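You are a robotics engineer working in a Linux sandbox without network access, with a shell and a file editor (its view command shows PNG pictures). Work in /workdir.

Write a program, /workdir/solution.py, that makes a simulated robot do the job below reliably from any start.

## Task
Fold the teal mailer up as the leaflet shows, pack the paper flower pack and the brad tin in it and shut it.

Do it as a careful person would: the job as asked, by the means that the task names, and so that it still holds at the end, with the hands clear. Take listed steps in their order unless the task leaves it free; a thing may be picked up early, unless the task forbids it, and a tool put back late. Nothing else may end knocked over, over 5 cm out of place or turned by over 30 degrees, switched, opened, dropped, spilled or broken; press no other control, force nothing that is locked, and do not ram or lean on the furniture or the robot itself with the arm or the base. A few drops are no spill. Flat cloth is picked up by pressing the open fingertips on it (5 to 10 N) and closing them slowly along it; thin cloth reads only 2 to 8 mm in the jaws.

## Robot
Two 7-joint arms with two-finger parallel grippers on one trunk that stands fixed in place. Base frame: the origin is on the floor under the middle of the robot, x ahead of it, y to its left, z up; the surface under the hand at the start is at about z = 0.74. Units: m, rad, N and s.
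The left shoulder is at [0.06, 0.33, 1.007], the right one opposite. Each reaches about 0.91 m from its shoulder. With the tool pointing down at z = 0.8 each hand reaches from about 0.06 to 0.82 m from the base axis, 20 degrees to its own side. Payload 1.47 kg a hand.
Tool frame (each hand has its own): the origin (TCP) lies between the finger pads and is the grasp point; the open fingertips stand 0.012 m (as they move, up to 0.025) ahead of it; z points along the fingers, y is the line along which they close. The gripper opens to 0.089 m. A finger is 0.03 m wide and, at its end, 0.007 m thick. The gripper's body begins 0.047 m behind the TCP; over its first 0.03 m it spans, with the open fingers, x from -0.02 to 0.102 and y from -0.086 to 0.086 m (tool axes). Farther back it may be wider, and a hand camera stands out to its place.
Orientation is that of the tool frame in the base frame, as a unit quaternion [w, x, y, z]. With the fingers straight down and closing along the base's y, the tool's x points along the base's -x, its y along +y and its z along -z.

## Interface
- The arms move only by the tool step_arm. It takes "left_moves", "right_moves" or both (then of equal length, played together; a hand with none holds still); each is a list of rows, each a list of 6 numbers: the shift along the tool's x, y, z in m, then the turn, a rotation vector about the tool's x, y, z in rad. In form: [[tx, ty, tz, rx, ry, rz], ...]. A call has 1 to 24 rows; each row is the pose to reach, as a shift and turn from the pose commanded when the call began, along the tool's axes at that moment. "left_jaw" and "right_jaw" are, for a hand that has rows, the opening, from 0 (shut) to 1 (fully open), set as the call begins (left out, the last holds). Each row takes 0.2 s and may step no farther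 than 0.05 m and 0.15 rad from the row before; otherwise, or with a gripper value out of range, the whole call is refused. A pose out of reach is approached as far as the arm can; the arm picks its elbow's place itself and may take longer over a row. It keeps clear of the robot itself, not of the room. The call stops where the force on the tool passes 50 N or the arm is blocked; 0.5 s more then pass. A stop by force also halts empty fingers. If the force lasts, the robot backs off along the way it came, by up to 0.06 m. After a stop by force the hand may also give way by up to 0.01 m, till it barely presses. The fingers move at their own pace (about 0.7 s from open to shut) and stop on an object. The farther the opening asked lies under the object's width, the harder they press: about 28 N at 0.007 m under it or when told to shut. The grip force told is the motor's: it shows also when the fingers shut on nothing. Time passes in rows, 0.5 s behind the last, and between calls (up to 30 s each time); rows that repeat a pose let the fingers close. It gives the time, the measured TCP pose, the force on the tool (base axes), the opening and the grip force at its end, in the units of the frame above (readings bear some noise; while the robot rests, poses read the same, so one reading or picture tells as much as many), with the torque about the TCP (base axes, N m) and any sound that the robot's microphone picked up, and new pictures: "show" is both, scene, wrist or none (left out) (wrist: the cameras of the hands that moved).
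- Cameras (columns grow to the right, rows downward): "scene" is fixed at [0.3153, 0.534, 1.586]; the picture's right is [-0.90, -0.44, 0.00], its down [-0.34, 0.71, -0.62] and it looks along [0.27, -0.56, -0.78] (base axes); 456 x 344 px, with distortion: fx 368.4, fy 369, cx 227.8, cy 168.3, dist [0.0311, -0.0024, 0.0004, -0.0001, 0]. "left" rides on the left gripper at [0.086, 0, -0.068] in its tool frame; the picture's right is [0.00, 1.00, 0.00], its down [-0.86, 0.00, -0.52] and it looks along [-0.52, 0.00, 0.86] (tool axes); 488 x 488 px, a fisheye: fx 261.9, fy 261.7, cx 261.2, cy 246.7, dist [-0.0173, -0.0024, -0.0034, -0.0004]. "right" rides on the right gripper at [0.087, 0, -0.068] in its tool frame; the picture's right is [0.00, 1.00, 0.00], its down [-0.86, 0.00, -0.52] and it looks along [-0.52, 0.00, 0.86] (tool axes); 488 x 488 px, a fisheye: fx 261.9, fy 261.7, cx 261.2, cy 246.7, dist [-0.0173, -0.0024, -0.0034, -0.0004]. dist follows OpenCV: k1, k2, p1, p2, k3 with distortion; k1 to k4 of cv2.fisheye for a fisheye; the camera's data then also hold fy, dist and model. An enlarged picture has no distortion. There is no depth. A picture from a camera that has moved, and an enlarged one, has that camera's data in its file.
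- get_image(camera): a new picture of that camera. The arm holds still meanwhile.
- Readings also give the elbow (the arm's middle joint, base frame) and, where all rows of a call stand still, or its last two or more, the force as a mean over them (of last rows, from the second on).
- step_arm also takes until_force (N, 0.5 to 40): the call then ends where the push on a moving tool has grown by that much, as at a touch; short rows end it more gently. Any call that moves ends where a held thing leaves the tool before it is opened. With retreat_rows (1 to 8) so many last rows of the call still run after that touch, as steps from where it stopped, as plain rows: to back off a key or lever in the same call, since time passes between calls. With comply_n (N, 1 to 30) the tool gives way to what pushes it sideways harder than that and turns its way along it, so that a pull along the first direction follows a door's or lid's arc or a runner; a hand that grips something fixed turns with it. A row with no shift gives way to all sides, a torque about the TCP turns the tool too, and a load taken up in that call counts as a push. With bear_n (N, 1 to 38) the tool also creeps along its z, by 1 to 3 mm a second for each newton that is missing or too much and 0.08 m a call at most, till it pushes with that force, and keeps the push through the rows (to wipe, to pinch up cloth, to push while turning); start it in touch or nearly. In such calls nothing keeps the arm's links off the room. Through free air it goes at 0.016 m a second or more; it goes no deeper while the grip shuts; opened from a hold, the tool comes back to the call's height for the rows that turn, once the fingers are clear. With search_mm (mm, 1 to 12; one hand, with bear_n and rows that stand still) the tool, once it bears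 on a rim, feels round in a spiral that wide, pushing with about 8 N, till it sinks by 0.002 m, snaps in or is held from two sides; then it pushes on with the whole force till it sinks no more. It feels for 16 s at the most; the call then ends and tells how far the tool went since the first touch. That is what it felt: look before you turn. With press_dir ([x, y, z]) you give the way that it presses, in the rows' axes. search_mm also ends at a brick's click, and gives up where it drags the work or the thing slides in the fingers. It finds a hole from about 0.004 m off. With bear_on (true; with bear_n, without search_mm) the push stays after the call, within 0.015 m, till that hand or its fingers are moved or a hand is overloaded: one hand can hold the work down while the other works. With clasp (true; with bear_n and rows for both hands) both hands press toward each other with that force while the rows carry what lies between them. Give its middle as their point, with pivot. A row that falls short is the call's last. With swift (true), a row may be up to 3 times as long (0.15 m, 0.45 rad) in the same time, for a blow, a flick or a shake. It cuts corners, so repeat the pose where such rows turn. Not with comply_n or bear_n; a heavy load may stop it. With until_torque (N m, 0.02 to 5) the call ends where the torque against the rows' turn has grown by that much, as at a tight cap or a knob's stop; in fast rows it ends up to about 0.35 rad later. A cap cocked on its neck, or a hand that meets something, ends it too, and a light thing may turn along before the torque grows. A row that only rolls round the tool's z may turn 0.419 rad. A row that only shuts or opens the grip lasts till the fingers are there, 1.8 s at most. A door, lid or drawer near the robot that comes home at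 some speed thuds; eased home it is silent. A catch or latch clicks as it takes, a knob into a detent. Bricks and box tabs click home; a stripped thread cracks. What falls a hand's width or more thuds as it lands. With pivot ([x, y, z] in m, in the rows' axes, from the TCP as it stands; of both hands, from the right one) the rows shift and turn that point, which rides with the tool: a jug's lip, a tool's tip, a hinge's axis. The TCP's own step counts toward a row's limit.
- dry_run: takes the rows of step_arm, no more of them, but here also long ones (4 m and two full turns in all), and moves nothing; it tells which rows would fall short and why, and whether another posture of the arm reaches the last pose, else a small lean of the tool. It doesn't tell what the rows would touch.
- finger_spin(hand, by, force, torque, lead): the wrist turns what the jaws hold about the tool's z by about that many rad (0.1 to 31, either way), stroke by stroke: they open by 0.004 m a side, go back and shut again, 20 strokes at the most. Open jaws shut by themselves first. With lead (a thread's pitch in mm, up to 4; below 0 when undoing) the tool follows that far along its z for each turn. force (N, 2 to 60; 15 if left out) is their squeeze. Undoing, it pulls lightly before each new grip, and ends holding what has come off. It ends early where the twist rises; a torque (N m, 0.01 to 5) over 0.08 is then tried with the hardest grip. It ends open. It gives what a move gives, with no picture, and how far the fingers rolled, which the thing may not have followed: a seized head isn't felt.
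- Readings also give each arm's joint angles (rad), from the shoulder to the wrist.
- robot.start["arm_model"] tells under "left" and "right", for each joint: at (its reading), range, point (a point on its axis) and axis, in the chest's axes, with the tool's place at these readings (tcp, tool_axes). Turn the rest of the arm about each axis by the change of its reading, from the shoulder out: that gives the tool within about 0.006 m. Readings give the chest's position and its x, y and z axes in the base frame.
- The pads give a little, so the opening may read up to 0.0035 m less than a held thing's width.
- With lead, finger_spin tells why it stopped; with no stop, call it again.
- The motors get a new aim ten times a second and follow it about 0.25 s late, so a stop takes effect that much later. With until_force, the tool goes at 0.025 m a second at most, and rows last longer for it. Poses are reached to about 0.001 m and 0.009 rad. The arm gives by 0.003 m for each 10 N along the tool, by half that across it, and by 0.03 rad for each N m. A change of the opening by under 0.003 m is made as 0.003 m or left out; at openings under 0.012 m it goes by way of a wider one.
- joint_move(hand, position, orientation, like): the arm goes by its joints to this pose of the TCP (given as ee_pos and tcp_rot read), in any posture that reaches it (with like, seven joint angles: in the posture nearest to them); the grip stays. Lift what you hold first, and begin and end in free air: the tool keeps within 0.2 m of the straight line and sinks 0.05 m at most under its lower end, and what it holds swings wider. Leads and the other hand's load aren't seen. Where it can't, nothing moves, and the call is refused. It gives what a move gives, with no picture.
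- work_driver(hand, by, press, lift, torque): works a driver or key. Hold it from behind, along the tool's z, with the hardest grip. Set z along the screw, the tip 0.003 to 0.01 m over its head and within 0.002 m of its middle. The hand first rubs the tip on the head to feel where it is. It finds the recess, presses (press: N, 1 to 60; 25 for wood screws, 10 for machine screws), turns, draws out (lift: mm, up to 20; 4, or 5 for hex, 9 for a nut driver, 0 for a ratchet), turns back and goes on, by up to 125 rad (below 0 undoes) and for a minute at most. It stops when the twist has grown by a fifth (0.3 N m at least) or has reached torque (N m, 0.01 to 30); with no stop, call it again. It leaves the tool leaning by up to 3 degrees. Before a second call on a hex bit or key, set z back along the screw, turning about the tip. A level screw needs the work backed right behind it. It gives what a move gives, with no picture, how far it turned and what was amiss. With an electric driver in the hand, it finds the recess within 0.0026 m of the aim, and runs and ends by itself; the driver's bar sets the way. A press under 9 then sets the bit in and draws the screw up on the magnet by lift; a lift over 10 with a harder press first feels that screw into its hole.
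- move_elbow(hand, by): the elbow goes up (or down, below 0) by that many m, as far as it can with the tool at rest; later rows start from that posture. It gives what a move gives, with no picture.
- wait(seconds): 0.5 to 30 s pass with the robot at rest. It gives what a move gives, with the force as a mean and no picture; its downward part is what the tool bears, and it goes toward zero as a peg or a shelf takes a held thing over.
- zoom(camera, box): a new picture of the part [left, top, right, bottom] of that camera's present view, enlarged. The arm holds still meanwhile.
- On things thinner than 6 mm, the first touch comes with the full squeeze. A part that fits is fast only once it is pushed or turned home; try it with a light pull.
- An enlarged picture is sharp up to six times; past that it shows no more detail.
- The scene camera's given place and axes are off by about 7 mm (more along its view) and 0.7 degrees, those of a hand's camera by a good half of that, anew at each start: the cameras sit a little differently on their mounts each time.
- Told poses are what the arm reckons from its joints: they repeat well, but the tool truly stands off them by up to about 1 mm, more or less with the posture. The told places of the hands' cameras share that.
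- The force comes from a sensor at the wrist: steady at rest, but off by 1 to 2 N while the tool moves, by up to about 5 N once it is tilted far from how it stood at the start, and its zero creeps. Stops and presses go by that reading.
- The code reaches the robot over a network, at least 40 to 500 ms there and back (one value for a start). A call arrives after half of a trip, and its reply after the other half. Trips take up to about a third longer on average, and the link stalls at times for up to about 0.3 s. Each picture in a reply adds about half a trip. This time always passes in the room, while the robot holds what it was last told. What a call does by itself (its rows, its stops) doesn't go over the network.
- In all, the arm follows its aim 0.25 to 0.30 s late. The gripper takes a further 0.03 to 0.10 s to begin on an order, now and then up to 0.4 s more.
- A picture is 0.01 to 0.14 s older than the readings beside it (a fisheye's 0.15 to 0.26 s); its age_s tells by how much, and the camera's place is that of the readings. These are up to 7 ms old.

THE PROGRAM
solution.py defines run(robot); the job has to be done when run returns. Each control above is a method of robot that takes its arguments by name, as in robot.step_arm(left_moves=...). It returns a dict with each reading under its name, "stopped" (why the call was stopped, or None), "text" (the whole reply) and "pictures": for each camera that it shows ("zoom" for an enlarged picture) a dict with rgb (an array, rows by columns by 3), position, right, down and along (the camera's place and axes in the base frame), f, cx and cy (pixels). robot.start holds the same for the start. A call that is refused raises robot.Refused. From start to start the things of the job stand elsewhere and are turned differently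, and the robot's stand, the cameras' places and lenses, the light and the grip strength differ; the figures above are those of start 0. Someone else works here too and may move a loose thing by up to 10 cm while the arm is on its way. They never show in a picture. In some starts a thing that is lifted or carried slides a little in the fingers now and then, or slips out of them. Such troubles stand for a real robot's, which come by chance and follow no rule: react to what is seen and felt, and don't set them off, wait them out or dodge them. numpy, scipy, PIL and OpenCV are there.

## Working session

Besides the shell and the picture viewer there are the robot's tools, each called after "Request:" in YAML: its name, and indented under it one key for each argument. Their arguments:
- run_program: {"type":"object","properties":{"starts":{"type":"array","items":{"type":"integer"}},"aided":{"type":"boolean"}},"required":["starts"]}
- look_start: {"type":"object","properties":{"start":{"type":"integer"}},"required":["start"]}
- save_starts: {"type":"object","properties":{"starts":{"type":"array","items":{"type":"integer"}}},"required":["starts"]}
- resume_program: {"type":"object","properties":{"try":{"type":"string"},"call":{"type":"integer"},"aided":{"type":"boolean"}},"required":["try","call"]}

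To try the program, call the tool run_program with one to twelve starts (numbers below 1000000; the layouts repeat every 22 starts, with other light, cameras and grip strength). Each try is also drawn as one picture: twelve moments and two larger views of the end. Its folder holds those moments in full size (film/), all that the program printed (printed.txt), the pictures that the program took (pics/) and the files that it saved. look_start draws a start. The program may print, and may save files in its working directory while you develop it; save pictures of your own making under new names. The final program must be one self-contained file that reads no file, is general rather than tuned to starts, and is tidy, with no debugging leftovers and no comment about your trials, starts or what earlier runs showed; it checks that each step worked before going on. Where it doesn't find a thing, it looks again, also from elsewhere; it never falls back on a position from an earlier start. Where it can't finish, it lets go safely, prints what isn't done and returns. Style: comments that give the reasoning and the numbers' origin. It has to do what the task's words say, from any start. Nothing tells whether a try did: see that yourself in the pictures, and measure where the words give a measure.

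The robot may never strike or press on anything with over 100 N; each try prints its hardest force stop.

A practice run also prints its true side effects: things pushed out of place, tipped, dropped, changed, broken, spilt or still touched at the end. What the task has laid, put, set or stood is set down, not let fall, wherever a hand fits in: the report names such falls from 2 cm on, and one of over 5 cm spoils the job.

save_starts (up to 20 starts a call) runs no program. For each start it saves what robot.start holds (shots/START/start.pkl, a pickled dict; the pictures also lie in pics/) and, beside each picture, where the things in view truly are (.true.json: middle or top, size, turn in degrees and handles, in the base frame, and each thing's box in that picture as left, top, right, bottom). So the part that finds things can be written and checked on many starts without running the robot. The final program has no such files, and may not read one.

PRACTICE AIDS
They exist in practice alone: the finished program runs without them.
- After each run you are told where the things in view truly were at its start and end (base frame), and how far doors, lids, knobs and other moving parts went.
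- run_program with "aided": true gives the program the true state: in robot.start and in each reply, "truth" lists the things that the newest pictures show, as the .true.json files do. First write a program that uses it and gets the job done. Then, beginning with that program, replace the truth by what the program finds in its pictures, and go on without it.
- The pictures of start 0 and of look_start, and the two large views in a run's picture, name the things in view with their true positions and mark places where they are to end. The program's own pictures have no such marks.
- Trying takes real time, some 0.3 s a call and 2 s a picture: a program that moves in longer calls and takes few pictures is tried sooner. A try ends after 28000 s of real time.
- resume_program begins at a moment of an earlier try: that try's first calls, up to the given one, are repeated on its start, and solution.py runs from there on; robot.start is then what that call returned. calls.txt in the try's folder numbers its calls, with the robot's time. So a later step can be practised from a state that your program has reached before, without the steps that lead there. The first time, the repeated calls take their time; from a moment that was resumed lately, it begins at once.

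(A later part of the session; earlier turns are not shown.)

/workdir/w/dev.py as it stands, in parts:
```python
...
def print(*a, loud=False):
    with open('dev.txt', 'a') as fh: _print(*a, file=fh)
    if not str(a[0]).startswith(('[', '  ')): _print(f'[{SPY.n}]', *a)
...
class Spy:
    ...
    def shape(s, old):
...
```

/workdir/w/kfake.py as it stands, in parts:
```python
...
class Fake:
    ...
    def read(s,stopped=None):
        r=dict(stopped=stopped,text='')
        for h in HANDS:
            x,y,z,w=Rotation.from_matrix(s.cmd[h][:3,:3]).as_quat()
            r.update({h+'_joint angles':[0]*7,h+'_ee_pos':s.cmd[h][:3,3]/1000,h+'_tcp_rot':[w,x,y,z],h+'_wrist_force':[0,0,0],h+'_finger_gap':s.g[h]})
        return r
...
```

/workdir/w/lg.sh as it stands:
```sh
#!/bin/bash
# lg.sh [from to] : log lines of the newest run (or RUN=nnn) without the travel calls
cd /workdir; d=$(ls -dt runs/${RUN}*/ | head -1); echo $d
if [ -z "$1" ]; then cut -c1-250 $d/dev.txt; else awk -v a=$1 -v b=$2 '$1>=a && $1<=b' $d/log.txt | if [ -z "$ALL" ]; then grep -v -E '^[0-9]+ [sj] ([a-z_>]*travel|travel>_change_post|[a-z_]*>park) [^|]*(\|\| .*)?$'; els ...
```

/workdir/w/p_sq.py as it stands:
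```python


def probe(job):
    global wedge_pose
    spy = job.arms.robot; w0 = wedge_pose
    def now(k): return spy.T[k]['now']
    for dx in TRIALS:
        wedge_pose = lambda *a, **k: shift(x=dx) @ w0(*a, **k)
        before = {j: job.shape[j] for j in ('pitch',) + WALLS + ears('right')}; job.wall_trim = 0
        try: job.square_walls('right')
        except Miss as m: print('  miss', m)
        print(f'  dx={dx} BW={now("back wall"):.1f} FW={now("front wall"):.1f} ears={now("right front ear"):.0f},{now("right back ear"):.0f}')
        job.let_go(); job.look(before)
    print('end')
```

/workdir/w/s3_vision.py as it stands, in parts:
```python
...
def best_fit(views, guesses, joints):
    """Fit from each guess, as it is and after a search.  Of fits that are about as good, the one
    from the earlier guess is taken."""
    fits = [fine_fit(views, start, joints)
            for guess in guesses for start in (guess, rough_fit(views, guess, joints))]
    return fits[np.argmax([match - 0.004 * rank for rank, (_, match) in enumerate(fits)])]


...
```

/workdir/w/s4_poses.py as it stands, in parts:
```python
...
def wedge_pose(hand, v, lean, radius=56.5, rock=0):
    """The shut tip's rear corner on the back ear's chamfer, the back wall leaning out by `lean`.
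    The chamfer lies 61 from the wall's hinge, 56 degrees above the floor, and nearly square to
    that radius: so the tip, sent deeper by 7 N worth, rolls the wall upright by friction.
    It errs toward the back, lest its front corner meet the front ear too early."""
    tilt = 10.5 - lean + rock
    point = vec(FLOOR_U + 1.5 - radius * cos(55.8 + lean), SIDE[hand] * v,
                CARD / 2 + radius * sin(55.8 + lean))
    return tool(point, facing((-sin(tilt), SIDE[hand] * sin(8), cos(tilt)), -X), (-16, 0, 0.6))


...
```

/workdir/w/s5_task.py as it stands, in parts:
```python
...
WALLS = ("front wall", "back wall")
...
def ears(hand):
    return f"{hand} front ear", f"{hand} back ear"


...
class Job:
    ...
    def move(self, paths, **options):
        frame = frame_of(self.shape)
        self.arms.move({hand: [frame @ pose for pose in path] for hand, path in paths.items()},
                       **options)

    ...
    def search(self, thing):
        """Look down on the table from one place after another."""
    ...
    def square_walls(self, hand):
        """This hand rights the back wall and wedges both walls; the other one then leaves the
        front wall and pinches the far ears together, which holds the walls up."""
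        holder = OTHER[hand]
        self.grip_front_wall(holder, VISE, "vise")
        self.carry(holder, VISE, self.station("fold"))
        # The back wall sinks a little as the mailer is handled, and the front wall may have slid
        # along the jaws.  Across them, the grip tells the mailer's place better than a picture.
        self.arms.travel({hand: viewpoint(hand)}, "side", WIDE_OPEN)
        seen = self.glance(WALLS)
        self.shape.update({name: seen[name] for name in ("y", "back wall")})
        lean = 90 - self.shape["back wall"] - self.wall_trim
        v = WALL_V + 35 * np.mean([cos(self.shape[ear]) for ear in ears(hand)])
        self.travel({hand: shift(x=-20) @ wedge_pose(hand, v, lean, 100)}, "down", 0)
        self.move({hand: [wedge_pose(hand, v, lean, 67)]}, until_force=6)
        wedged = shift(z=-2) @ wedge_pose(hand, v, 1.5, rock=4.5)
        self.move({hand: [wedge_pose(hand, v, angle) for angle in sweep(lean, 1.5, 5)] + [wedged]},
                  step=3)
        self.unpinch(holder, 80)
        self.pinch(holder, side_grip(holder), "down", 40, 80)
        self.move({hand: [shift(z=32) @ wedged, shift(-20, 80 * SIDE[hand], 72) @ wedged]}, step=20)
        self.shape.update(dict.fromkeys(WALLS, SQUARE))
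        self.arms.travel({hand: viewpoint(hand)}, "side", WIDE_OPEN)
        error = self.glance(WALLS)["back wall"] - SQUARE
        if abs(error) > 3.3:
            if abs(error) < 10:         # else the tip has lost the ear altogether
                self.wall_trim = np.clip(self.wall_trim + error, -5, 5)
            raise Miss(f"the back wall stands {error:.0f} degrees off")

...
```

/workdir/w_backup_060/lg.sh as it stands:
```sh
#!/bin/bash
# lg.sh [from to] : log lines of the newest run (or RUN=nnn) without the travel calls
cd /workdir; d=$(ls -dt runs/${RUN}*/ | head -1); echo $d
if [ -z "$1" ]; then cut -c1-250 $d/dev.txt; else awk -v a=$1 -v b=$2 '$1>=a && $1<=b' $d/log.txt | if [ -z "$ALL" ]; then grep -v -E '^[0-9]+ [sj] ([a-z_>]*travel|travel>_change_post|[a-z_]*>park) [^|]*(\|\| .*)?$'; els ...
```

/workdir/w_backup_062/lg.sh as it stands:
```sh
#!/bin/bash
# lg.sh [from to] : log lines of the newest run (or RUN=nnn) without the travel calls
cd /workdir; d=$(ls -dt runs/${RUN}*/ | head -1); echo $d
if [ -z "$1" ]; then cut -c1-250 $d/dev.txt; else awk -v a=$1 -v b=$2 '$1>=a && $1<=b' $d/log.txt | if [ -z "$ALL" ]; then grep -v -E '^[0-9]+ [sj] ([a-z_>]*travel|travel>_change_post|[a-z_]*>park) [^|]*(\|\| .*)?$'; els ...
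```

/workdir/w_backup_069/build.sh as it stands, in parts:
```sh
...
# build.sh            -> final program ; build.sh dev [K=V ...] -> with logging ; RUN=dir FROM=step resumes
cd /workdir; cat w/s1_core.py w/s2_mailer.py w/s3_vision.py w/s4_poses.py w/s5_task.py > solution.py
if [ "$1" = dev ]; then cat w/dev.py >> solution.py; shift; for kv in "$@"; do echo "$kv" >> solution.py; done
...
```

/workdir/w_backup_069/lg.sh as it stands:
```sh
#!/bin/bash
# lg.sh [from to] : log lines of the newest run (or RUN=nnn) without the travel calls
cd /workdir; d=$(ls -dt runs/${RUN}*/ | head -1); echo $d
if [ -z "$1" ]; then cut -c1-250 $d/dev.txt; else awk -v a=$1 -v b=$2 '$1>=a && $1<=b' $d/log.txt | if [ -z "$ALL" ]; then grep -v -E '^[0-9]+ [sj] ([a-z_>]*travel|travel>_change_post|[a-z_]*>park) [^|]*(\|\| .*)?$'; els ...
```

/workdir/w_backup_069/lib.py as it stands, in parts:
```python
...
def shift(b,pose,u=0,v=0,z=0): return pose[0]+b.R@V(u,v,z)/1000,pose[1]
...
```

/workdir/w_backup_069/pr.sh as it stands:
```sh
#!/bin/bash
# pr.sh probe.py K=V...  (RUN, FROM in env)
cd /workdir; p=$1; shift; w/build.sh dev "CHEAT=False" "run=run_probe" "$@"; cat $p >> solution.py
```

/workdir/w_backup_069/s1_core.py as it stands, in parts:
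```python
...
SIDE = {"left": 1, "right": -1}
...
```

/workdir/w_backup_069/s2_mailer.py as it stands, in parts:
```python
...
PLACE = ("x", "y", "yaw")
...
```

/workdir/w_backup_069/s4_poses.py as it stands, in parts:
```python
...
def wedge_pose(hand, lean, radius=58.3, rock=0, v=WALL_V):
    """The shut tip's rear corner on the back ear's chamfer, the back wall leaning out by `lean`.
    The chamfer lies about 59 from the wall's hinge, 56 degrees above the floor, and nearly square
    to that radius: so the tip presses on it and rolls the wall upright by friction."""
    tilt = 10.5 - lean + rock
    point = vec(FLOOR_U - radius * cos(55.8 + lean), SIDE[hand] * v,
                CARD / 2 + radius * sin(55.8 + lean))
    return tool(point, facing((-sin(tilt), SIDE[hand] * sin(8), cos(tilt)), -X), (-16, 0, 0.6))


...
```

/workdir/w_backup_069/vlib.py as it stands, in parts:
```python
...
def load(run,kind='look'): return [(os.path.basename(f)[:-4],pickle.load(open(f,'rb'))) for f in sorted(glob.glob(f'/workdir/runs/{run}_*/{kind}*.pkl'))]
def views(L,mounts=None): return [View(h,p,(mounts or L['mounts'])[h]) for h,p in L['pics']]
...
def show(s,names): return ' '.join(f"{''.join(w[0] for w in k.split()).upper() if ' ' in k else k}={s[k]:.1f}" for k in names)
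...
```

```bash
cd /workdir && cut -c1-200 $(ls -dt runs/*/ | head -1)/dev.txt; ALL=1 W=260 w/lg.sh 1 400 | grep -E 'fold_side|square_walls>unpinch|probe>square_walls' | sed 's/ L\[[^R|]*//' | cut -c1-190 | head -30
```

```text
[19] wall x=510(+0.5) y=0(+0.6) yaw=0(-0.4) FW=90(-1.0) BW=60(+0.0)
[44] wall x=511(-1.3) y=1(+0.7) yaw=0(-0.0) FW=89(+0.8) BW=87(-0.5)
  dx=0 BW=87.1 FW=89.2 ears=89,90
[55] look x=511(-1.0) y=1(+0.6) yaw=0(-0.0) pitch=1(+0.0?) FW=60(+0.0?) BW=67(+0.0?) RFE=89(-0.7) RBE=90(-0.2)
[74] wall x=511(+0.3) y=0(+0.9) yaw=0(-0.4) FW=89(-0.8) BW=62(+0.0)
[99] wall x=510(-1.5) y=2(+0.4) yaw=0(+0.1) FW=90(+0.9) BW=84(-0.6)
  miss the back wall stands -4 degrees off
  dx=-2 BW=84.3 FW=89.9 ears=86,88
[111] look x=510(-1.1) y=2(+0.6) yaw=0(+0.0) pitch=0(+0.0?) FW=60(+0.0?) BW=67(+0.0?) RFE=86(-0.9) RBE=88(-0.5)
[130] wall x=511(+0.2) y=-1(+1.3) yaw=0(-0.3) FW=89(-0.9) BW=61(+0.2)
[155] wall x=511(-0.9) y=2(+0.0) yaw=0(+0.3) FW=88(+0.7) BW=87(-0.5)
  dx=2 BW=87.0 FW=88.1 ears=83,86
[167] look x=511(-0.5) y=2(-0.3) yaw=0(-0.1) pitch=0(+0.0?) FW=60(+0.0?) BW=67(+0.0?) RFE=83(-0.6) RBE=86(-0.1)
[186] wall x=511(+0.4) y=1(+0.3) yaw=0(-0.0) FW=89(-0.9) BW=62(+0.2)
[211] wall x=511(-1.7) y=2(+0.5) yaw=0(+0.3) FW=90(+0.9) BW=86(-0.5)
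  dx=0 BW=85.5 FW=89.6 ears=80,85
[223] look x=511(-1.3) y=2(+0.4) yaw=0(-0.1) pitch=0(+0.0?) FW=60(+0.0?) BW=67(+0.0?) RFE=80(-0.6) RBE=85(-0.4)
[242] wall x=511(+0.0) y=1(+1.5) yaw=1(-0.4) FW=90(-1.0) BW=63(+0.2)
[267] wall x=509(-1.7) y=4(-0.2) yaw=0(+0.2) FW=91(+1.1) BW=80(-0.5)
  miss the back wall stands -8 degrees off
  dx=-3.5 BW=80.3 FW=90.9 ears=77,84
[279] look x=508(-0.7) y=4(-0.4) yaw=-0(+0.4) pitch=0(+0.0?) FW=60(+0.0?) BW=67(+0.0?) RFE=77(-0.8) RBE=84(-0.5)
[298] wall x=511(+0.3) y=0(+1.3) yaw=0(-0.3) FW=89(-0.9) BW=62(+0.1)
[323] wall x=526(-1.2) y=3(+0.5) yaw=0(+0.2) FW=61(-0.5) BW=64(-0.7)
  miss the back wall stands -24 degrees off
  dx=3.5 BW=64.3 FW=61.0 ears=77,90
[334] look x=526(-1.0) y=3(-0.1) yaw=0(+0.2) pitch=0(+0.0?) FW=60(+0.0?) BW=65(+0.0?) RFE=77(-1.0) RBE=90(-1.0)
end
24 s probe>square_wallsR[35.6 -87.1 74.6] F[0.3 1.1 0.2] g0.0 e1.1 || M(510,0,0,t0) RFE=90 RBE=90 LFE=89 LBE=92 lid=2 FW=90 BW=60
25 s probe>square_walls R[9.9 -82.7 49.5] F[-3. -1.2 8.3] g0.0 e6.1 || M(511,0,0,t0) RFE=93 RBE=96 LFE=89 LBE=92 lid=2 FW=90 BW=87
27 s square_walls>unpinchR[9.6 -83.4 49.4] F[-1.8 -1.3 7.7] g0.0 e5.7 || M(511,0,0,t0) RFE=92 RBE=95 LFE=89 LBE=92 lid=2 FW=89 BW=87
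38 s probe>square_walls R[-11. -165.3 115.7] F[0.3 -1.4 0.1] g0.0 e0.3 || M(511,1,0,t0) RFE=89 LFE=90 LBE=90 lid=2 FW=89 BW=87
79 s probe>square_wallsR[31.1 -86.5 73.9] F[0.2 1.2 0.4] g0.0 e0.8 || M(511,0,0,t0) RFE=89 RBE=90 LFE=89 LBE=90 lid=2 FW=89 BW=62
80 s probe>square_walls R[9.6 -84.7 49.7] F[-0.2 -0.9 7.7] g0.0 e6.3 || M(511,0,1,t0) RFE=90 RBE=92 LFE=89 LBE=90 lid=2 FW=90 BW=84
82 s square_walls>unpinchR[9.7 -85. 49.5] F[0.2 -1.4 7.3] g0.0 e6.2 || M(511,0,1,t0) RFE=90 RBE=92 LFE=89 LBE=90 lid=2 FW=90 BW=84
93 s probe>square_walls R[-13.4 -165.7 116.4] F[0.2 -0.9 -0.2] g0.0 e0.8 || M(510,2,0,t0) RFE=86 LFE=90 LBE=90 lid=2 FW=90 BW=84
135 s probe>square_wallsR[36. -88. 73.9] F[0.4 0.6 0.8] g0.0 e0.9 || M(510,-1,0,t0) RFE=86 RBE=88 LFE=89 LBE=90 lid=2 FW=89 BW=61
136 s probe>square_wallsR[11.4 -85.5 50.2] F[-4.4 -1.3 10.5] g0.0 e6.4 || M(510,-1,0,t0) RFE=86 RBE=92 LFE=89 LBE=90 lid=2 FW=89 BW=86
138 s square_walls>unpinchR[11.6 -85.9 49.7] F[-3. -1.3 9.5] g0.0 e5.9 || M(511,0,0,t0) RFE=86 RBE=91 LFE=89 LBE=90 lid=2 FW=88 BW=87
149 s probe>square_walls R[-9.3 -167. 116.7] F[0.4 -1. 0.2] g0.0 e0.8 || M(511,2,0,t0) RFE=83 LFE=90 LBE=90 lid=2 FW=88 BW=87
191 s probe>square_wallsR[32.9 -89.3 73.2] F[0.3 0.4 0.5] g0.0 e0.2 || M(511,1,0,t0) RFE=83 RBE=86 LFE=89 LBE=90 lid=2 FW=89 BW=62
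192 s probe>square_walls R[10.3 -86.9 49.4] F[-1.7 -2.1 9.4] g0.0 e5.7 || M(511,1,1,t0) RFE=84 RBE=88 LFE=89 LBE=90 lid=2 FW=90 BW=86
194 s square_walls>unpinchR[10.4 -86.8 49.3] F[-1.1 -2. 8.8] g0.0 e5.7 || M(511,1,1,t0) RFE=84 RBE=88 LFE=89 LBE=90 lid=2 FW=90 BW=86
205 s probe>square_walls R[-11.5 -167.7 115.4] F[0.3 -1.1 0.6] g0.0 e0.6 || M(511,2,0,t0) RFE=80 LFE=90 LBE=90 lid=2 FW=90 BW=86
247 s probe>square_wallsR[27.8 -90.5 73.1] F[0. 0.7 1.] g0.0 e0.2 || M(511,1,1,t0) RFE=80 RBE=85 LFE=89 LBE=90 lid=2 FW=90 BW=63
248 s probe>square_walls R[7.9 -88.2 49.9] F[2. -1.6 8.9] g0.0 e6.5 || M(510,1,1,t0) RFE=82 RBE=87 LFE=89 LBE=90 lid=2 FW=90 BW=80
250 s square_walls>unpinchR[8.1 -88.3 49.8] F[2.1 -1.8 8.6] g0.0 e6.5 || M(510,1,1,t0) RFE=81 RBE=87 LFE=89 LBE=90 lid=2 FW=91 BW=80
261 s probe>square_walls R[-15. -169.4 115.7] F[-0.1 -1.4 0.3] g0.0 e0.4 || M(509,3,0,t0) RFE=77 LFE=90 LBE=90 lid=2 FW=91 BW=80
303 s probe>square_wallsR[36.6 -92. 73.4] F[-0.3 0.4 0.8] g0.0 e0.5 || M(511,1,0,t0) RFE=77 RBE=84 LFE=89 LBE=90 lid=2 FW=89 BW=62
304 s probe>square_walls R[13.3 -88.9 48.8] F[-4.1 -2.6 9.1] g0.0 e5.2 || M(511,1,0,t0) RFE=77 RBE=90 LFE=89 LBE=90 lid=2 FW=89 BW=87
306 s square_walls>unpinchR[13.5 -89.8 45.9] F[-0.5 -1.3 4.4] g0.0 e2.4 || M(523,2,-2,t0) RFE=77 RBE=88 LFE=89 LBE=90 lid=2 FW=61 BW=93
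317 s probe>square_walls R[-7.9 -170.5 116.2] F[0.1 -1.9 0.2] g0.0 e0.3 || M(525,2,0,t0) RFE=77 LFE=90 LBE=90 FW=61 BW=66
```

```bash
cd /workdir && python3 - <<'E'
import glob,re,numpy as np
for d in sorted(glob.glob('runs/058*')+glob.glob('runs/060*')+glob.glob('runs/062*')+glob.glob('runs/064*')):
    try: L=[l for l in open(d+'/log.txt')]
    except: continue
    I=[i for i,l in enumerate(L) if 'fold_side>square_walls' in l]
    if len(I)<2: continue
    def g(l):
        m=re.search(r'R\[([^\]]*)\] F\[([^\]]*)\]',l); return np.array(m[1].split(),float),np.array(m[2].split(),float)
    (p0,f0),(p1,f1),(p2,f2)=g(L[I[0]]),g(L[I[1]]),g(L[I[1]+2])
    t=lambda l:' '.join(re.findall(r'M\([^)]*\)|\b(?:BW|FW|RFE|RBE)=\d+',l))
    print(d[5:].ljust(14),p1,np.round(f1-f0,1),np.round(f2-f0,1),'|',t(L[I[0]]),'|',t(L[I[1]+2]))
E
```

```text
058_start19    [  6.4 -81.4  49.7] [ 0.5 -0.1  2.5] [0.1 0.  6.2] | M(510,1,0,t0) FW=89 RFE=90 BW=57 RBE=90 | M(510,1,1,t0) FW=90 RFE=93 BW=88 RBE=92
058_start23    [  7.3 -80.8  49.7] [-1.8  0.   8.4] [-0.8  0.3  7.5] | M(508,1,0,t0) FW=90 RFE=90 RBE=89 BW=60 | M(509,2,0,t0) FW=90 RFE=92 RBE=91 BW=89
058_start28    [  7.6 -80.6  49.7] [-1.4 -0.6  7.7] [-1.6 -1.   7.6] | M(509,-1,0,t0) RFE=91 FW=89 BW=61 RBE=93 | M(510,-1,0,t0) RFE=92 FW=90 BW=87 RBE=96
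058_start33    [  5.5 -81.2  49.8] [-2.2 -0.8  3.6] [-1.5 -0.6  6.6] | M(496,1,0,t0) RFE=89 RBE=90 FW=90 BW=60 | M(496,2,0,t0) RFE=90 RBE=93 FW=90 BW=88
058_start37    [  6.2 -81.8  50.3] [ 0.  -0.2  2.1] [0.3 0.  7.2] | M(510,0,0,t0) FW=89 BW=60 RFE=89 RBE=90 | M(510,0,0,t0) FW=90 BW=89 RFE=90 RBE=94
058_start38    [  6.1 -80.7  51.3] [-2.8  0.   5.4] [-3.3 -0.1  9.1] | M(508,0,0,t0) FW=90 BW=58 RFE=89 RBE=91 | M(508,0,0,t0) FW=90 BW=90 RFE=90 RBE=96
060_start24    [  6.  -82.1  49.9] [-1.6  0.3  3.6] [-1.5  0.3  6.8] | M(495,1,0,t0) RFE=89 RBE=90 FW=90 BW=60 | M(495,1,0,t0) RFE=90 RBE=93 FW=90 BW=90
060_start25    [  6.6 -80.9  50.5] [-0.4 -0.4  3.6] [-0.6 -0.1  7.3] | M(508,1,0,t0) RFE=90 RBE=90 FW=89 BW=60 | M(508,1,0,t0) RFE=93 RBE=93 FW=90 BW=87
060_start26    [  6.2 -81.3  49.6] [0.1 0.  2.3] [-1.   0.   7.2] | M(508,0,0,t0) FW=90 RFE=90 BW=56 RBE=90 | M(508,0,1,t0) FW=90 RFE=90 BW=89 RBE=95
060_start27    [  6.2 -81.8  49.9] [ 0.6 -0.2  4. ] [0.7 0.8 7.9] | M(496,0,0,t0) RFE=90 BW=59 FW=90 RBE=90 | M(496,0,0,t0) RFE=91 BW=90 FW=90 RBE=88
060_start29    [  5.8 -81.5  50.1] [-0.3 -0.3  1.1] [-1.2 -0.4  5.4] | M(495,0,0,t0) RBE=90 RFE=90 BW=58 FW=90 | M(496,0,0,t0) RBE=95 RFE=91 BW=88 FW=90
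060_start30    [  6.7 -81.5  50.4] [-0.6 -0.5  4.3] [ 0.3 -0.6  8.5] | M(496,1,0,t0) RFE=90 FW=89 RBE=89 BW=58 | M(496,1,0,t0) RFE=93 FW=90 RBE=93 BW=89
060_start32    [  6.2 -79.7  51.2] [-1.1  0.5  5.4] [-0.6  0.2  9.5] | M(495,-1,0,t0) RFE=90 BW=58 RBE=90 FW=90 | M(495,0,0,t0) RFE=90 BW=89 RBE=96 FW=90
062_start31    [  5.9 -81.2  50. ] [-1.3 -0.7  4.3] [-1.6 -0.6  8. ] | M(508,1,0,t0) RFE=89 FW=90 RBE=90 BW=60 | M(508,1,1,t0) RFE=90 FW=90 RBE=93 BW=88
062_start34    [  6.5 -81.9  50.2] [ 0.7 -0.2  2.4] [ 0.3 -0.4  7.2] | M(510,2,0,t0) FW=89 BW=60 RFE=91 RBE=90 | M(509,3,0,t0) FW=90 BW=87 RFE=92 RBE=90
062_start35    [  6.2 -81.4  49.8] [-0.8 -1.3  1.7] [-0.3 -1.3  6. ] | M(496,0,0,t0) RFE=89 FW=90 BW=59 RBE=90 | M(496,1,1,t0) RFE=90 FW=90 BW=88 RBE=93
062_start36    [  5.4 -81.8  49.5] [-1.6 -0.5  3.2] [-1.1 -0.2  6.9] | M(507,0,0,t0) RFE=89 FW=90 RBE=90 BW=60 | M(508,0,0,t0) RFE=90 FW=90 RBE=90 BW=90
062_start39    [  5.5 -81.3  50.2] [-0.5 -1.6  2.4] [-0.1 -1.3  6.3] | M(495,1,0,t0) RFE=90 FW=90 RBE=92 BW=59 | M(495,1,0,t0) RFE=90 FW=90 RBE=94 BW=90
062_start40    [  7.7 -80.2  50.5] [-1.5 -0.2  8.1] [-1.2 -0.3  7.3] | M(495,1,0,t0) RFE=90 FW=90 RBE=90 BW=60 | M(495,2,1,t0) RFE=90 FW=90 RBE=92 BW=87
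062_start42    [  6.4 -80.5  50.8] [-1.4 -0.1  1.6] [-0.7 -0.1  5.4] | M(496,0,0,t0) RFE=90 RBE=91 BW=59 FW=90 | M(496,1,0,t0) RFE=90 RBE=92 BW=89 FW=90
064_start1111  [  5.9 -81.5  50. ] [-0.7 -1.8  3. ] [-0.5 -1.1  6.8] | M(496,0,0,t0) RBE=90 RFE=89 FW=90 BW=58 | M(496,0,0,t0) RBE=89 RFE=90 FW=90 BW=89
064_start303   [  6.8 -81.9  50.2] [ 0.  -0.6  3. ] [-0.9  0.1  7.7] | M(497,1,0,t0) RFE=90 FW=89 BW=60 RBE=91 | M(496,1,0,t0) RFE=93 FW=90 BW=86 RBE=92
064_start707   [  9.1 -80.8  50. ] [ 0.9 -2.8  7.2] [ 1.3 -2.7  6.5] | M(510,0,0,t0) RFE=90 FW=89 RBE=90 BW=60 | M(510,1,1,t0) RFE=93 FW=90 RBE=92 BW=84
064_start808   [  5.3 -81.9  50. ] [-0.7 -1.9  3.2] [-0.2 -2.1  6.5] | M(506,0,0,t0) RFE=90 RBE=91 FW=90 BW=57 | M(507,0,0,t0) RFE=90 RBE=94 FW=90 BW=88
```

```bash
cd /workdir && python3 - <<'E'
def sub(p,a,b):
    s=open(p).read(); assert s.count(a)==1,(p,a,s.count(a)); open(p,'w').write(s.replace(a,b))
P='w/s4_poses.py'; T='w/s5_task.py'
sub(P,'''upright by friction.
    It errs toward the back, lest its front corner meet the front ear too early."""''','''upright by friction."""''')
sub(P,"FLOOR_U + 1.5 - radius","FLOOR_U - radius")
sub(T,"        wedged = shift(z=-2) @ wedge_pose(hand, v, 1.5, rock=4.5)\n","""        # Sent this deep, the tip seats itself between the ears though the mailer be 3 off.
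        wedged = shift(z=-4.5) @ wedge_pose(hand, v, 1.5, rock=4.5)
""")
sub(T,"        self.move({hand: [shift(z=32) @ wedged, shift(-20, 80 * SIDE[hand], 72) @ wedged]}, step=20)\n",
"""        self.move({hand: [shift(x, SIDE[hand] * y, z) @ wedged
                          for x, y, z in ((0, -3, 12), (0, -3, 36), (-20, 80, 76))]}, step=20)
""")
sub(T,'lean = 90 - self.shape["back wall"] - self.wall_trim','lean = 91 - self.shape["back wall"] - self.wall_trim')
E
RUN=064_start707 FROM='right side wall locked' w/pr.sh w/p_sq.py "TRIALS=[6.5,0,4.5,2.2,-1.5,8]"
```

```text
resume at 248
```

Request:
resume_program:
  try: "064_start707"
  call: 248
  aided: true

```text
start 707: the program ran to its end; ended at 1030 s after 340 calls; force stops 0; side effects: none; picture: runs/071_start707/film.png
truly, at the start (base frame, m): teal mailer middle [0.556, -0.163, 0.741], turned -101.0 degrees; paper flower pack middle [0.634, 0.274, 0.749], turned -11.0 degrees; teal mailer inside top [0.56, -0.164, 0.743], turned -101.0 degrees; brad tin middle [0.655, -0.373, 0.749], turned 40.0 degrees; teal mailer right front ear middle [0.454, -0.254, 0.741], turned to -0.0 degrees (shut 90.0, open 0.0); teal mailer front wall middle [0.474, -0.148, 0.741], turned to 0.0 degrees (shut 90.0, open 0.0); teal mailer right outer wall middle [0.533, -0.28, 0.741], turned to -0.0 degrees (shut 90.0, open 0.0); teal mailer left front ear middle [0.495, -0.041, 0.741], turned to -0.0 degrees (shut 90.0, open 0.0); teal mailer right wall top middle [0.527, -0.314, 0.741], turned to 0.0 degrees (shut 90.0, open 0.0); teal mailer right inner wall middle [0.521, -0.346, 0.741], turned to 0.0 degrees (shut 90.0, open 0.0); teal mailer left inner wall middle [0.591, 0.019, 0.741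], turned to 0.0 degrees (shut 90.0, open 0.0); teal mailer left wall top middle [0.585, -0.013, 0.741], turned to 0.0 degrees (shut 90.0, open 0.0); teal mailer left outer wall middle [0.578, -0.046, 0.741], turned to -0.0 degrees (shut 90.0, open 0.0); teal mailer right back ear middle [0.617, -0.285, 0.741], turned to 0.0 degrees (shut 90.0, open 0.0); teal mailer back wall middle [0.639, -0.179, 0.741], turned to -0.0 degrees (shut 90.0, open 0.0)
truly, at the end (base frame, m): teal mailer middle [0.524, 0.002, 0.741], turned -90.0 degrees; paper flower pack middle [0.641, 0.314, 0.749], turned -120.0 degrees; teal mailer inside top [0.528, 0.002, 0.743], turned -90.0 degrees; brad tin middle [0.655, -0.373, 0.749], turned 40.0 degrees; teal mailer left lid wing middle [0.624, 0.102, 0.845], turned to 0.1 degrees (shut 90.0, open 0.0); teal mailer right lid wing middle [0.625, -0.097, 0.845], turned to 0.3 degrees (shut 90.0, open 0.0); teal mailer left inner wall middle [0.523, 0.188, 0.742], turned to -0.1 degrees (shut 90.0, open 0.0); teal mailer right inner wall middle [0.525, -0.184, 0.742], turned to -0.1 degrees (shut 90.0, open 0.0); teal mailer left wall top middle [0.524, 0.155, 0.742], turned to -0.1 degrees (shut 90.0, open 0.0); teal mailer right wall top middle [0.525, -0.151, 0.742], turned to 0.0 degrees (shut 90.0, open 0.0); teal mailer left front ear middle [0.477, 0.087, 0.778], turned to 89.6 degrees (shut 90.0, open 0.0); teal mailer right front ear middle [0.478, -0.085, 0.778], turned to 84.5 degrees (shut 90.0, open 0.0); teal mailer left back ear middle [0.569, 0.087, 0.778], turned to 89.9 degrees (shut 90.0, open 0.0); teal mailer right back ear middle [0.569, -0.082, 0.778], turned to 90.0 degrees (shut 90.0, open 0.0); teal mailer left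 outer wall middle [0.524, 0.121, 0.742], turned to 0.1 degrees (shut 90.0, open 0.0); teal mailer right outer wall middle [0.525, -0.117, 0.742], turned to 0.2 degrees (shut 90.0, open 0.0)
truly, parts that move: teal mailer right front ear turns from 90 (shut) to 0 (open) degrees: -0 at the start, -0 to 94.3 on the way, 84.5 at the end; teal mailer front wall turns from 90 (shut) to 0 (open) degrees: 0 at the start, 0 to 91 on the way, 60.8 at the end; teal mailer right outer wall turns from 90 (shut) to 0 (open) degrees: -0 at the start, -0 to 0.3 on the way, 0.2 at the end; teal mailer left front ear turns from 90 (shut) to 0 (open) degrees: -0 at the start, -0 to 90.2 on the way, 89.6 at the end; teal mailer right wall top turns from 90 (shut) to 0 (open) degrees: 0 at the start, 0 to 0.1 on the way, 0 at the end; teal mailer right inner wall turns from 90 (shut) to 0 (open) degrees: 0 at the start, -0.1 to 0 on the way, -0.1 at the end; teal mailer left inner wall turns from 90 (shut) to 0 (open) degrees: 0 at the start, -0.1 to 0 on the way, -0.1 at the end; teal mailer left wall top turns from 90 (shut) to 0 (open) degrees: 0 at the start, -0.1 to 0 on the way, -0.1 at the end
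[340] end
```

```bash
cd /workdir && grep -v -E 'look|wall x' $(ls -dt runs/*/ | head -1)/dev.txt; ALL=1 W=260 w/lg.sh 1 400 | grep -E 'square_walls>unpinch|probe>square_walls' | sed 's/ L\[[^R|]*//; s/LFE=[0-9]* //; s/LBE=[0-9]* //; s/probe>square_walls//' | cut -c1-150 | head -36
```

```text
  miss the back wall stands -23 degrees off
  dx=6.5 BW=64.9 FW=60.6 ears=90,90
  dx=0 BW=85.3 FW=90.1 ears=90,89
  dx=4.5 BW=88.7 FW=88.4 ears=86,90
  dx=2.2 BW=86.1 FW=89.9 ears=84,88
  miss the back wall stands -4 degrees off
  dx=-1.5 BW=84.1 FW=90.9 ears=84,86
  miss the back wall stands -23 degrees off
  dx=8 BW=64.7 FW=60.8 ears=84,90
end
24 s R[41.2 -86.4 74.1] F[0.1 1.3 0.5] g0.0 e0.3 || M(510,0,0,t0) RFE=90 RBE=90 lid=2 FW=89 BW=60
25 s R[14.3 -81.6 51.7] F[-5.4 -0.7 13.9] g0.0 e9.0 || M(510,0,0,t0) RFE=90 RBE=98 lid=2 FW=89 BW=88
26 s  R[14.1 -80.7 51.] F[-7.1 -0.9 16.] g0.0 e10.3 || M(511,0,0,t0) RFE=90 RBE=100 lid=2 FW=89 BW=88
28 s square_walls>unpinchR[15.8 -82. 48.1] F[-1.4 -0.5 9.] g0.0 e7.4 || M(520,0,-1,t0) RFE=90 RBE=98 lid=2 FW=61 BW=93
39 s  R[-6.3 -164.9 117.8] F[0.3 -1.5 0.] g0.0 e0.5 || M(520,0,-1,t0) RFE=90 FW=61 BW=67
81 s R[32.1 -85.3 73.] F[0.3 1.2 0.4] g0.0 e1.0 || M(511,1,0,t0) RFE=90 RBE=90 lid=2 FW=89 BW=62
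82 s  R[10. -82.3 49.7] F[0.1 -1. 9.6] g0.0 e7.4 || M(512,1,1,t0) RFE=93 RBE=93 lid=2 FW=90 BW=86
83 s  R[10.6 -81.8 49.5] F[0.1 -1.2 12.3] g0.0 e9.1 || M(512,1,1,t0) RFE=94 RBE=93 lid=2 FW=90 BW=86
85 s square_walls>unpinchR[10.7 -81.9 49.4] F[-0.8 -1.1 12.9] g0.0 e9.0 || M(512,1,1,t0) RFE=94 RBE=93 lid=2 FW=90 BW=85
96 s  R[-12.8 -164.8 116.2] F[0.2 -0.9 0.] g0.0 e1.2 || M(510,3,0,t0) RFE=90 lid=2 FW=90 BW=85
138 s R[35.9 -86.6 73.6] F[0.1 0.9 0.6] g0.0 e0.4 || M(510,0,0,t0) RFE=90 RBE=89 lid=2 FW=89 BW=62
139 s R[11.4 -82.8 50.4] F[-5.2 -0.8 11.5] g0.0 e7.4 || M(510,0,0,t0) RFE=90 RBE=96 lid=2 FW=89 BW=88
140 s  R[12. -81.9 49.6] F[-5.5 -2.1 13.9] g0.0 e8.7 || M(511,0,1,t0) RFE=90 RBE=97 lid=2 FW=89 BW=89
142 s square_walls>unpinchR[12.1 -81.9 49.5] F[-3.6 -1.2 11.9] g0.0 e8.6 || M(511,0,1,t0) RFE=90 RBE=97 lid=2 FW=89 BW=89
153 s  R[-8. -165.2 117.2] F[0.3 -1.3 0.2] g0.0 e0.2 || M(512,1,0,t0) RFE=86 lid=2 FW=88 BW=89
194 s R[34.3 -87.9 74.2] F[-0.1 0.5 0.9] g0.0 e0.8 || M(511,0,1,t0) RFE=85 RBE=90 lid=2 FW=90 BW=62
195 s R[10.9 -85.1 49.7] F[-1.2 -1.5 9.8] g0.0 e6.6 || M(511,1,1,t0) RFE=86 RBE=91 lid=2 FW=90 BW=86
196 s  R[11.1 -84.4 49.3] F[-1.6 -1.3 11.3] g0.0 e8.2 || M(511,1,1,t0) RFE=87 RBE=92 lid=2 FW=90 BW=86
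198 s square_walls>unpinchR[11.4 -84.3 49.3] F[-1.8 -1.7 11.8] g0.0 e8.2 || M(511,1,1,t0) RFE=87 RBE=92 lid=2 FW=90 BW=86
209 s  R[-10.9 -166.7 116.9] F[-0.1 -1.2 0.3] g0.0 e0.7 || M(510,2,0,t0) RFE=84 lid=2 FW=90 BW=86
251 s R[30.2 -89.2 73.2] F[0.3 0.7 0.9] g0.0 e0.7 || M(510,0,0,t0) RFE=83 RBE=88 lid=2 FW=89 BW=62
252 s  R[8.6 -86.4 49.6] F[1.2 -1.5 8.8] g0.0 e7.0 || M(511,0,1,t0) RFE=87 RBE=88 lid=2 FW=90 BW=85
253 s  R[9. -85.7 49.6] F[-1.3 -1.9 12.9] g0.0 e8.9 || M(510,1,1,t0) RFE=88 RBE=89 lid=2 FW=90 BW=84
255 s square_walls>unpinchR[9.3 -86.2 49.3] F[-0.3 -1.9 12.1] g0.0 e8.6 || M(510,1,1,t0) RFE=87 RBE=88 lid=2 FW=91 BW=84
266 s  R[-14.4 -167.5 117.2] F[-0.1 -1.3 0.5] g0.0 e0.3 || M(509,1,0,t0) RFE=84 lid=2 FW=91 BW=84
308 s R[40.7 -89.4 73.9] F[-0.2 0.8 0.9] g0.0 e0.5 || M(511,0,0,t0) RFE=84 RBE=86 lid=2 FW=90 BW=62
309 s R[16. -85.5 52.1] F[-6.5 -2.7 15.1] g0.0 e9.1 || M(511,1,1,t0) RFE=84 RBE=91 lid=2 FW=89 BW=86
310 s R[14.7 -85. 50.9] F[-6.3 -1.8 14.7] g0.0 e9.9 || M(511,1,1,t0) RFE=84 RBE=92 lid=2 FW=89 BW=88
312 s square_walls>unpinchR[16.9 -85.5 48.1] F[-1.4 -1.1 9.4] g0.0 e7.2 || M(522,2,-1,t0) RFE=84 RBE=91 lid=2 FW=61 BW=93
323 s  R[-5.4 -168.3 117.5] F[0. -1.6 0.3] g0.0 e0.8 || M(523,1,-1,t0) RFE=84 FW=61 BW=67
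```

```bash
cd /workdir && python3 - <<'E'
def sub(p,a,b):
    s=open(p).read(); assert s.count(a)==1,(p,a,s.count(a)); open(p,'w').write(s.replace(a,b))
P='w/s4_poses.py'; T='w/s5_task.py'
sub(T,"wedged = shift(z=-4.5) @ wedge_pose(hand, v, 1.5, rock=4.5)","wedged = shift(z=-3) @ wedge_pose(hand, v, -1.5, rock=3)")
sub(T,'lean = 91 - self','lean = 92.5 - self')
E
RUN=064_start707 FROM='right side wall locked' w/pr.sh w/p_sq.py "TRIALS=[6.5,0,4.5,2.2,-1.5,8]"
```

```text
resume at 248
```

Request:
resume_program:
  try: "064_start707"
  call: 248
  aided: true

```text
start 707: the program ran to its end; ended at 1049 s after 342 calls; force stops 0; side effects: none; picture: runs/072_start707/film.png
truly, at the start (base frame, m): teal mailer middle [0.556, -0.163, 0.741], turned -101.0 degrees; paper flower pack middle [0.634, 0.274, 0.749], turned -11.0 degrees; teal mailer inside top [0.56, -0.164, 0.743], turned -101.0 degrees; brad tin middle [0.655, -0.373, 0.749], turned 40.0 degrees; teal mailer right front ear middle [0.454, -0.254, 0.741], turned to -0.0 degrees (shut 90.0, open 0.0); teal mailer front wall middle [0.474, -0.148, 0.741], turned to 0.0 degrees (shut 90.0, open 0.0); teal mailer right outer wall middle [0.533, -0.28, 0.741], turned to -0.0 degrees (shut 90.0, open 0.0); teal mailer left front ear middle [0.495, -0.041, 0.741], turned to -0.0 degrees (shut 90.0, open 0.0); teal mailer right wall top middle [0.527, -0.314, 0.741], turned to 0.0 degrees (shut 90.0, open 0.0); teal mailer right inner wall middle [0.521, -0.346, 0.741], turned to 0.0 degrees (shut 90.0, open 0.0); teal mailer left inner wall middle [0.591, 0.019, 0.741], turned to 0.0 degrees (shut 90.0, open 0.0); teal mailer left wall top middle [0.585, -0.013, 0.741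], turned to 0.0 degrees (shut 90.0, open 0.0); teal mailer left outer wall middle [0.578, -0.046, 0.741], turned to -0.0 degrees (shut 90.0, open 0.0); teal mailer right back ear middle [0.617, -0.285, 0.741], turned to 0.0 degrees (shut 90.0, open 0.0); teal mailer back wall middle [0.639, -0.179, 0.741], turned to -0.0 degrees (shut 90.0, open 0.0)
truly, at the end (base frame, m): teal mailer middle [0.52, 0.001, 0.741], turned -90.0 degrees; paper flower pack middle [0.641, 0.314, 0.749], turned -120.0 degrees; teal mailer inside top [0.524, 0.001, 0.743], turned -90.0 degrees; brad tin middle [0.655, -0.373, 0.749], turned 40.0 degrees; teal mailer left lid wing middle [0.622, 0.1, 0.844], turned to 0.1 degrees (shut 90.0, open 0.0); teal mailer right lid wing middle [0.621, -0.098, 0.844], turned to 0.3 degrees (shut 90.0, open 0.0); teal mailer right inner wall middle [0.519, -0.185, 0.742], turned to -0.1 degrees (shut 90.0, open 0.0); teal mailer left inner wall middle [0.521, 0.188, 0.742], turned to -0.1 degrees (shut 90.0, open 0.0); teal mailer left wall top middle [0.521, 0.154, 0.742], turned to -0.1 degrees (shut 90.0, open 0.0); teal mailer right wall top middle [0.519, -0.151, 0.742], turned to 0.0 degrees (shut 90.0, open 0.0); teal mailer left front ear middle [0.473, 0.087, 0.778], turned to 89.6 degrees (shut 90.0, open 0.0); teal mailer right front ear middle [0.472, -0.087, 0.778], turned to 82.0 degrees (shut 90.0, open 0.0); teal mailer left back ear middle [0.566, 0.086, 0.778], turned to 89.9 degrees (shut 90.0, open 0.0); teal mailer right back ear middle [0.565, -0.084, 0.778], turned to 90.0 degrees (shut 90.0, open 0.0); teal mailer left outer wall middle [0.521, 0.12, 0.742], turned to 0.1 degrees (shut 90.0, open 0.0); teal mailer right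 outer wall middle [0.519, -0.118, 0.742], turned to 0.2 degrees (shut 90.0, open 0.0)
truly, parts that move: teal mailer right front ear turns from 90 (shut) to 0 (open) degrees: -0 at the start, -0 to 90.3 on the way, 82 at the end; teal mailer front wall turns from 90 (shut) to 0 (open) degrees: 0 at the start, 0 to 91.5 on the way, 61 at the end; teal mailer right outer wall turns from 90 (shut) to 0 (open) degrees: -0 at the start, -0 to 0.3 on the way, 0.2 at the end; teal mailer left front ear turns from 90 (shut) to 0 (open) degrees: -0 at the start, -0 to 90 on the way, 89.6 at the end; teal mailer right wall top turns from 90 (shut) to 0 (open) degrees: 0 at the start, 0 to 0.1 on the way, 0 at the end; teal mailer right inner wall turns from 90 (shut) to 0 (open) degrees: 0 at the start, -0.1 to 0 on the way, -0.1 at the end; teal mailer left inner wall turns from 90 (shut) to 0 (open) degrees: 0 at the start, -0.1 to 0 on the way, -0.1 at the end; teal mailer left wall top turns from 90 (shut) to 0 (open) degrees: 0 at the start, -0.1 to 0 on the way, -0.1 at the end
[342] end
```

```bash
cd /workdir && grep -v -E 'look|wall x' $(ls -dt runs/*/ | head -1)/dev.txt; ALL=1 W=260 w/lg.sh 1 400 | grep -E 'square_walls>unpinch|probe>square_walls' | sed 's/ L\[[^R|]*//; s/LFE=[0-9]* //; s/LBE=[0-9]* //; s/probe>square_walls//' | cut -c1-150 | awk '$0 !~ /R\[[^ ]* [^ ]* (7|11)[0-9]\./' | head -36
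```

```text
  miss the back wall stands 4 degrees off
  dx=6.5 BW=92.2 FW=88.2 ears=86,89
  miss the back wall stands -7 degrees off
  dx=0 BW=81.0 FW=91.3 ears=87,89
  dx=4.5 BW=90.2 FW=89.5 ears=85,90
  dx=2.2 BW=89.1 FW=89.9 ears=83,90
  miss the back wall stands -4 degrees off
  dx=-1.5 BW=83.8 FW=91.5 ears=82,90
  miss the back wall stands -24 degrees off
  dx=8 BW=64.0 FW=61.0 ears=82,90
end
25 s R[15.5 -83.6 54.3] F[-3.9 -0.5 11.2] g0.0 e6.3 || M(511,0,0,t0) RFE=90 RBE=92 lid=2 FW=89 BW=87
26 s  R[11.7 -81.8 49.8] F[-6.8 -0.7 14.9] g0.0 e9.4 || M(511,0,0,t0) RFE=90 RBE=94 lid=2 FW=89 BW=92
28 s square_walls>unpinchR[13. -81.8 49.6] F[-3.3 -1.4 13.5] g0.0 e9.3 || M(512,0,0,t0) RFE=90 RBE=95 lid=2 FW=88 BW=92
82 s  R[8.9 -85.8 49.9] F[3.2 -1. 8.1] g0.0 e7.7 || M(511,2,1,t0) RFE=89 RBE=90 lid=2 FW=90 BW=83
83 s  R[9.3 -85.3 49.8] F[1.2 -1.8 12.5] g0.0 e9.9 || M(510,2,1,t0) RFE=89 RBE=90 lid=2 FW=91 BW=81
85 s square_walls>unpinchR[9.4 -85.4 49.5] F[2.1 -1.8 11.8] g0.0 e9.6 || M(510,2,1,t0) RFE=89 RBE=90 lid=2 FW=91 BW=81
139 s  R[10.1 -83.6 49.7] F[-3.1 -0.8 10.4] g0.0 e7.2 || M(511,1,0,t0) RFE=87 RBE=96 lid=2 FW=89 BW=91
140 s  R[10.6 -83.1 49.] F[-3.3 -1.5 13.8] g0.0 e8.6 || M(511,1,0,t0) RFE=88 RBE=96 lid=2 FW=90 BW=90
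142 s square_walls>unpinchR[10.8 -83.1 49.] F[-2.3 -1.3 12.8] g0.0 e8.6 || M(511,1,0,t0) RFE=88 RBE=96 lid=2 FW=90 BW=90
196 s R[9.4 -84.1 49.2] F[-1.6 -1.6 10.8] g0.0 e6.9 || M(511,0,0,t0) RFE=85 RBE=94 lid=2 FW=89 BW=90
197 s  R[9.7 -84.1 49.] F[-1.4 -1.5 12.4] g0.0 e8.7 || M(510,0,0,t0) RFE=86 RBE=93 lid=2 FW=90 BW=89
199 s square_walls>unpinchR[9.9 -84.1 48.9] F[-0.8 -1.6 11.9] g0.0 e8.7 || M(510,0,0,t0) RFE=86 RBE=93 lid=2 FW=90 BW=89
253 s R[7.3 -86.2 49.2] F[2.5 -1.4 8.3] g0.0 e6.9 || M(510,1,0,t0) RFE=83 RBE=94 lid=2 FW=90 BW=85
254 s R[7.4 -85.6 48.7] F[1.9 -1.9 11.2] g0.0 e8.7 || M(509,1,1,t0) RFE=83 RBE=94 lid=2 FW=90 BW=84
256 s square_walls>unpinchR[7.7 -85.7 48.2] F[2.5 -1.8 10.1] g0.0 e8.4 || M(509,1,1,t0) RFE=83 RBE=94 lid=2 FW=91 BW=84
310 s  R[14.2 -85.6 49.5] F[-4.2 -2.6 10.6] g0.0 e6.8 || M(510,0,0,t0) RFE=82 RBE=98 lid=2 FW=89 BW=90
311 s R[13.3 -85. 48.] F[-4.9 -2.3 11.1] g0.0 e7.4 || M(510,0,0,t0) RFE=82 RBE=98 lid=2 FW=89 BW=92
313 s square_walls>unpinchR[14.2 -84.3 47.4] F[-1.8 -0.8 9.8] g0.0 e7.1 || M(517,2,-2,t0) RFE=82 RBE=98 lid=2 FW=61 BW=93
```

```bash
cd /workdir/w && python3 - <<'E'
exec(open('/workdir/w/vlib.py').read())
for n,L in load('070')+load('071')+load('072'):
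    if L['kind']!='wall' or L['before']['back wall']>80: continue
    V=views(L)[-2:]; J=WALLS+ears('right'); b={**L['before'],'right front ear':90,'right back ear':90}
    s,m=best_fit(V,[b],J); print(n,round(m,2),show(L['true'],J),'|',show({k:s[k]-L['true'][k] for k in s},PLACE+J))
E
```

```text
look019 0.72 FW=89.6 BW=60.1 RFE=90.2 RBE=89.9 | x=0.5 y=0.8 yaw=-0.4 FW=-1.0 BW=-0.0 RFE=-2.2 RBE=-0.7
look074 0.71 FW=89.2 BW=62.1 RFE=88.8 RBE=89.9 | x=0.3 y=1.1 yaw=-0.4 FW=-0.8 BW=-0.1 RFE=-2.3 RBE=-0.8
look130 0.7 FW=89.4 BW=61.4 RFE=85.9 RBE=87.9 | x=0.2 y=1.5 yaw=-0.3 FW=-0.9 BW=0.1 RFE=-2.2 RBE=-0.6
look186 0.72 FW=89.3 BW=61.7 RFE=82.9 RBE=86.3 | x=0.4 y=0.4 yaw=-0.1 FW=-0.9 BW=0.1 RFE=-1.8 RBE=-0.4
look242 0.67 FW=89.7 BW=62.8 RFE=80.4 RBE=85.4 | x=0.0 y=1.6 yaw=-0.4 FW=-0.9 BW=0.1 RFE=-2.0 RBE=-0.5
look298 0.7 FW=89.2 BW=61.9 RFE=76.7 RBE=84.3 | x=0.3 y=1.4 yaw=-0.3 FW=-0.9 BW=0.1 RFE=-1.7 RBE=-0.5
look019 0.72 FW=89.3 BW=60.2 RFE=90.2 RBE=89.9 | x=0.6 y=0.7 yaw=-0.1 FW=-1.0 BW=-0.0 RFE=-2.4 RBE=-1.4
look076 0.72 FW=89.0 BW=62.4 RFE=90.1 RBE=89.9 | x=0.4 y=1.3 yaw=-0.1 FW=-0.9 BW=0.2 RFE=-2.4 RBE=-0.8
look133 0.7 FW=89.2 BW=62.6 RFE=90.0 RBE=88.7 | x=0.6 y=1.3 yaw=0.0 FW=-0.9 BW=0.3 RFE=-1.8 RBE=-0.2
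look189 0.71 FW=89.6 BW=62.1 RFE=85.5 RBE=89.9 | x=1.0 y=1.1 yaw=-0.7 FW=-0.9 BW=0.3 RFE=-2.1 RBE=-0.3
look246 0.7 FW=89.4 BW=62.2 RFE=83.5 RBE=88.2 | x=0.8 y=0.5 yaw=-0.1 FW=-0.9 BW=0.3 RFE=-1.9 RBE=-0.5
look303 0.72 FW=89.5 BW=61.8 RFE=84.5 RBE=85.7 | x=0.4 y=1.2 yaw=-0.5 FW=-1.0 BW=0.3 RFE=-1.8 RBE=-0.3
look019 0.71 FW=89.1 BW=60.1 RFE=90.2 RBE=89.9 | x=0.1 y=1.3 yaw=-0.3 FW=-1.0 BW=-0.0 RFE=-1.9 RBE=-0.5
look076 0.7 FW=89.6 BW=62.6 RFE=85.8 RBE=88.9 | x=0.1 y=1.0 yaw=-0.4 FW=-0.9 BW=0.1 RFE=-1.9 RBE=-0.9
look133 0.72 FW=89.4 BW=62.6 RFE=87.3 RBE=89.1 | x=0.8 y=1.1 yaw=-0.3 FW=-0.9 BW=-0.0 RFE=-2.2 RBE=-1.0
look190 0.7 FW=89.1 BW=62.2 RFE=84.6 RBE=89.9 | x=0.7 y=0.4 yaw=-0.3 FW=-0.9 BW=0.1 RFE=-1.7 RBE=-0.6
look247 0.71 FW=89.4 BW=61.6 RFE=83.2 RBE=89.9 | x=0.7 y=0.4 yaw=-0.4 FW=-0.9 BW=0.1 RFE=-1.7 RBE=-0.4
look304 0.71 FW=89.5 BW=62.2 RFE=82.0 RBE=89.9 | x=0.4 y=1.3 yaw=-0.1 FW=-0.9 BW=0.2 RFE=-1.7 RBE=-0.7
```

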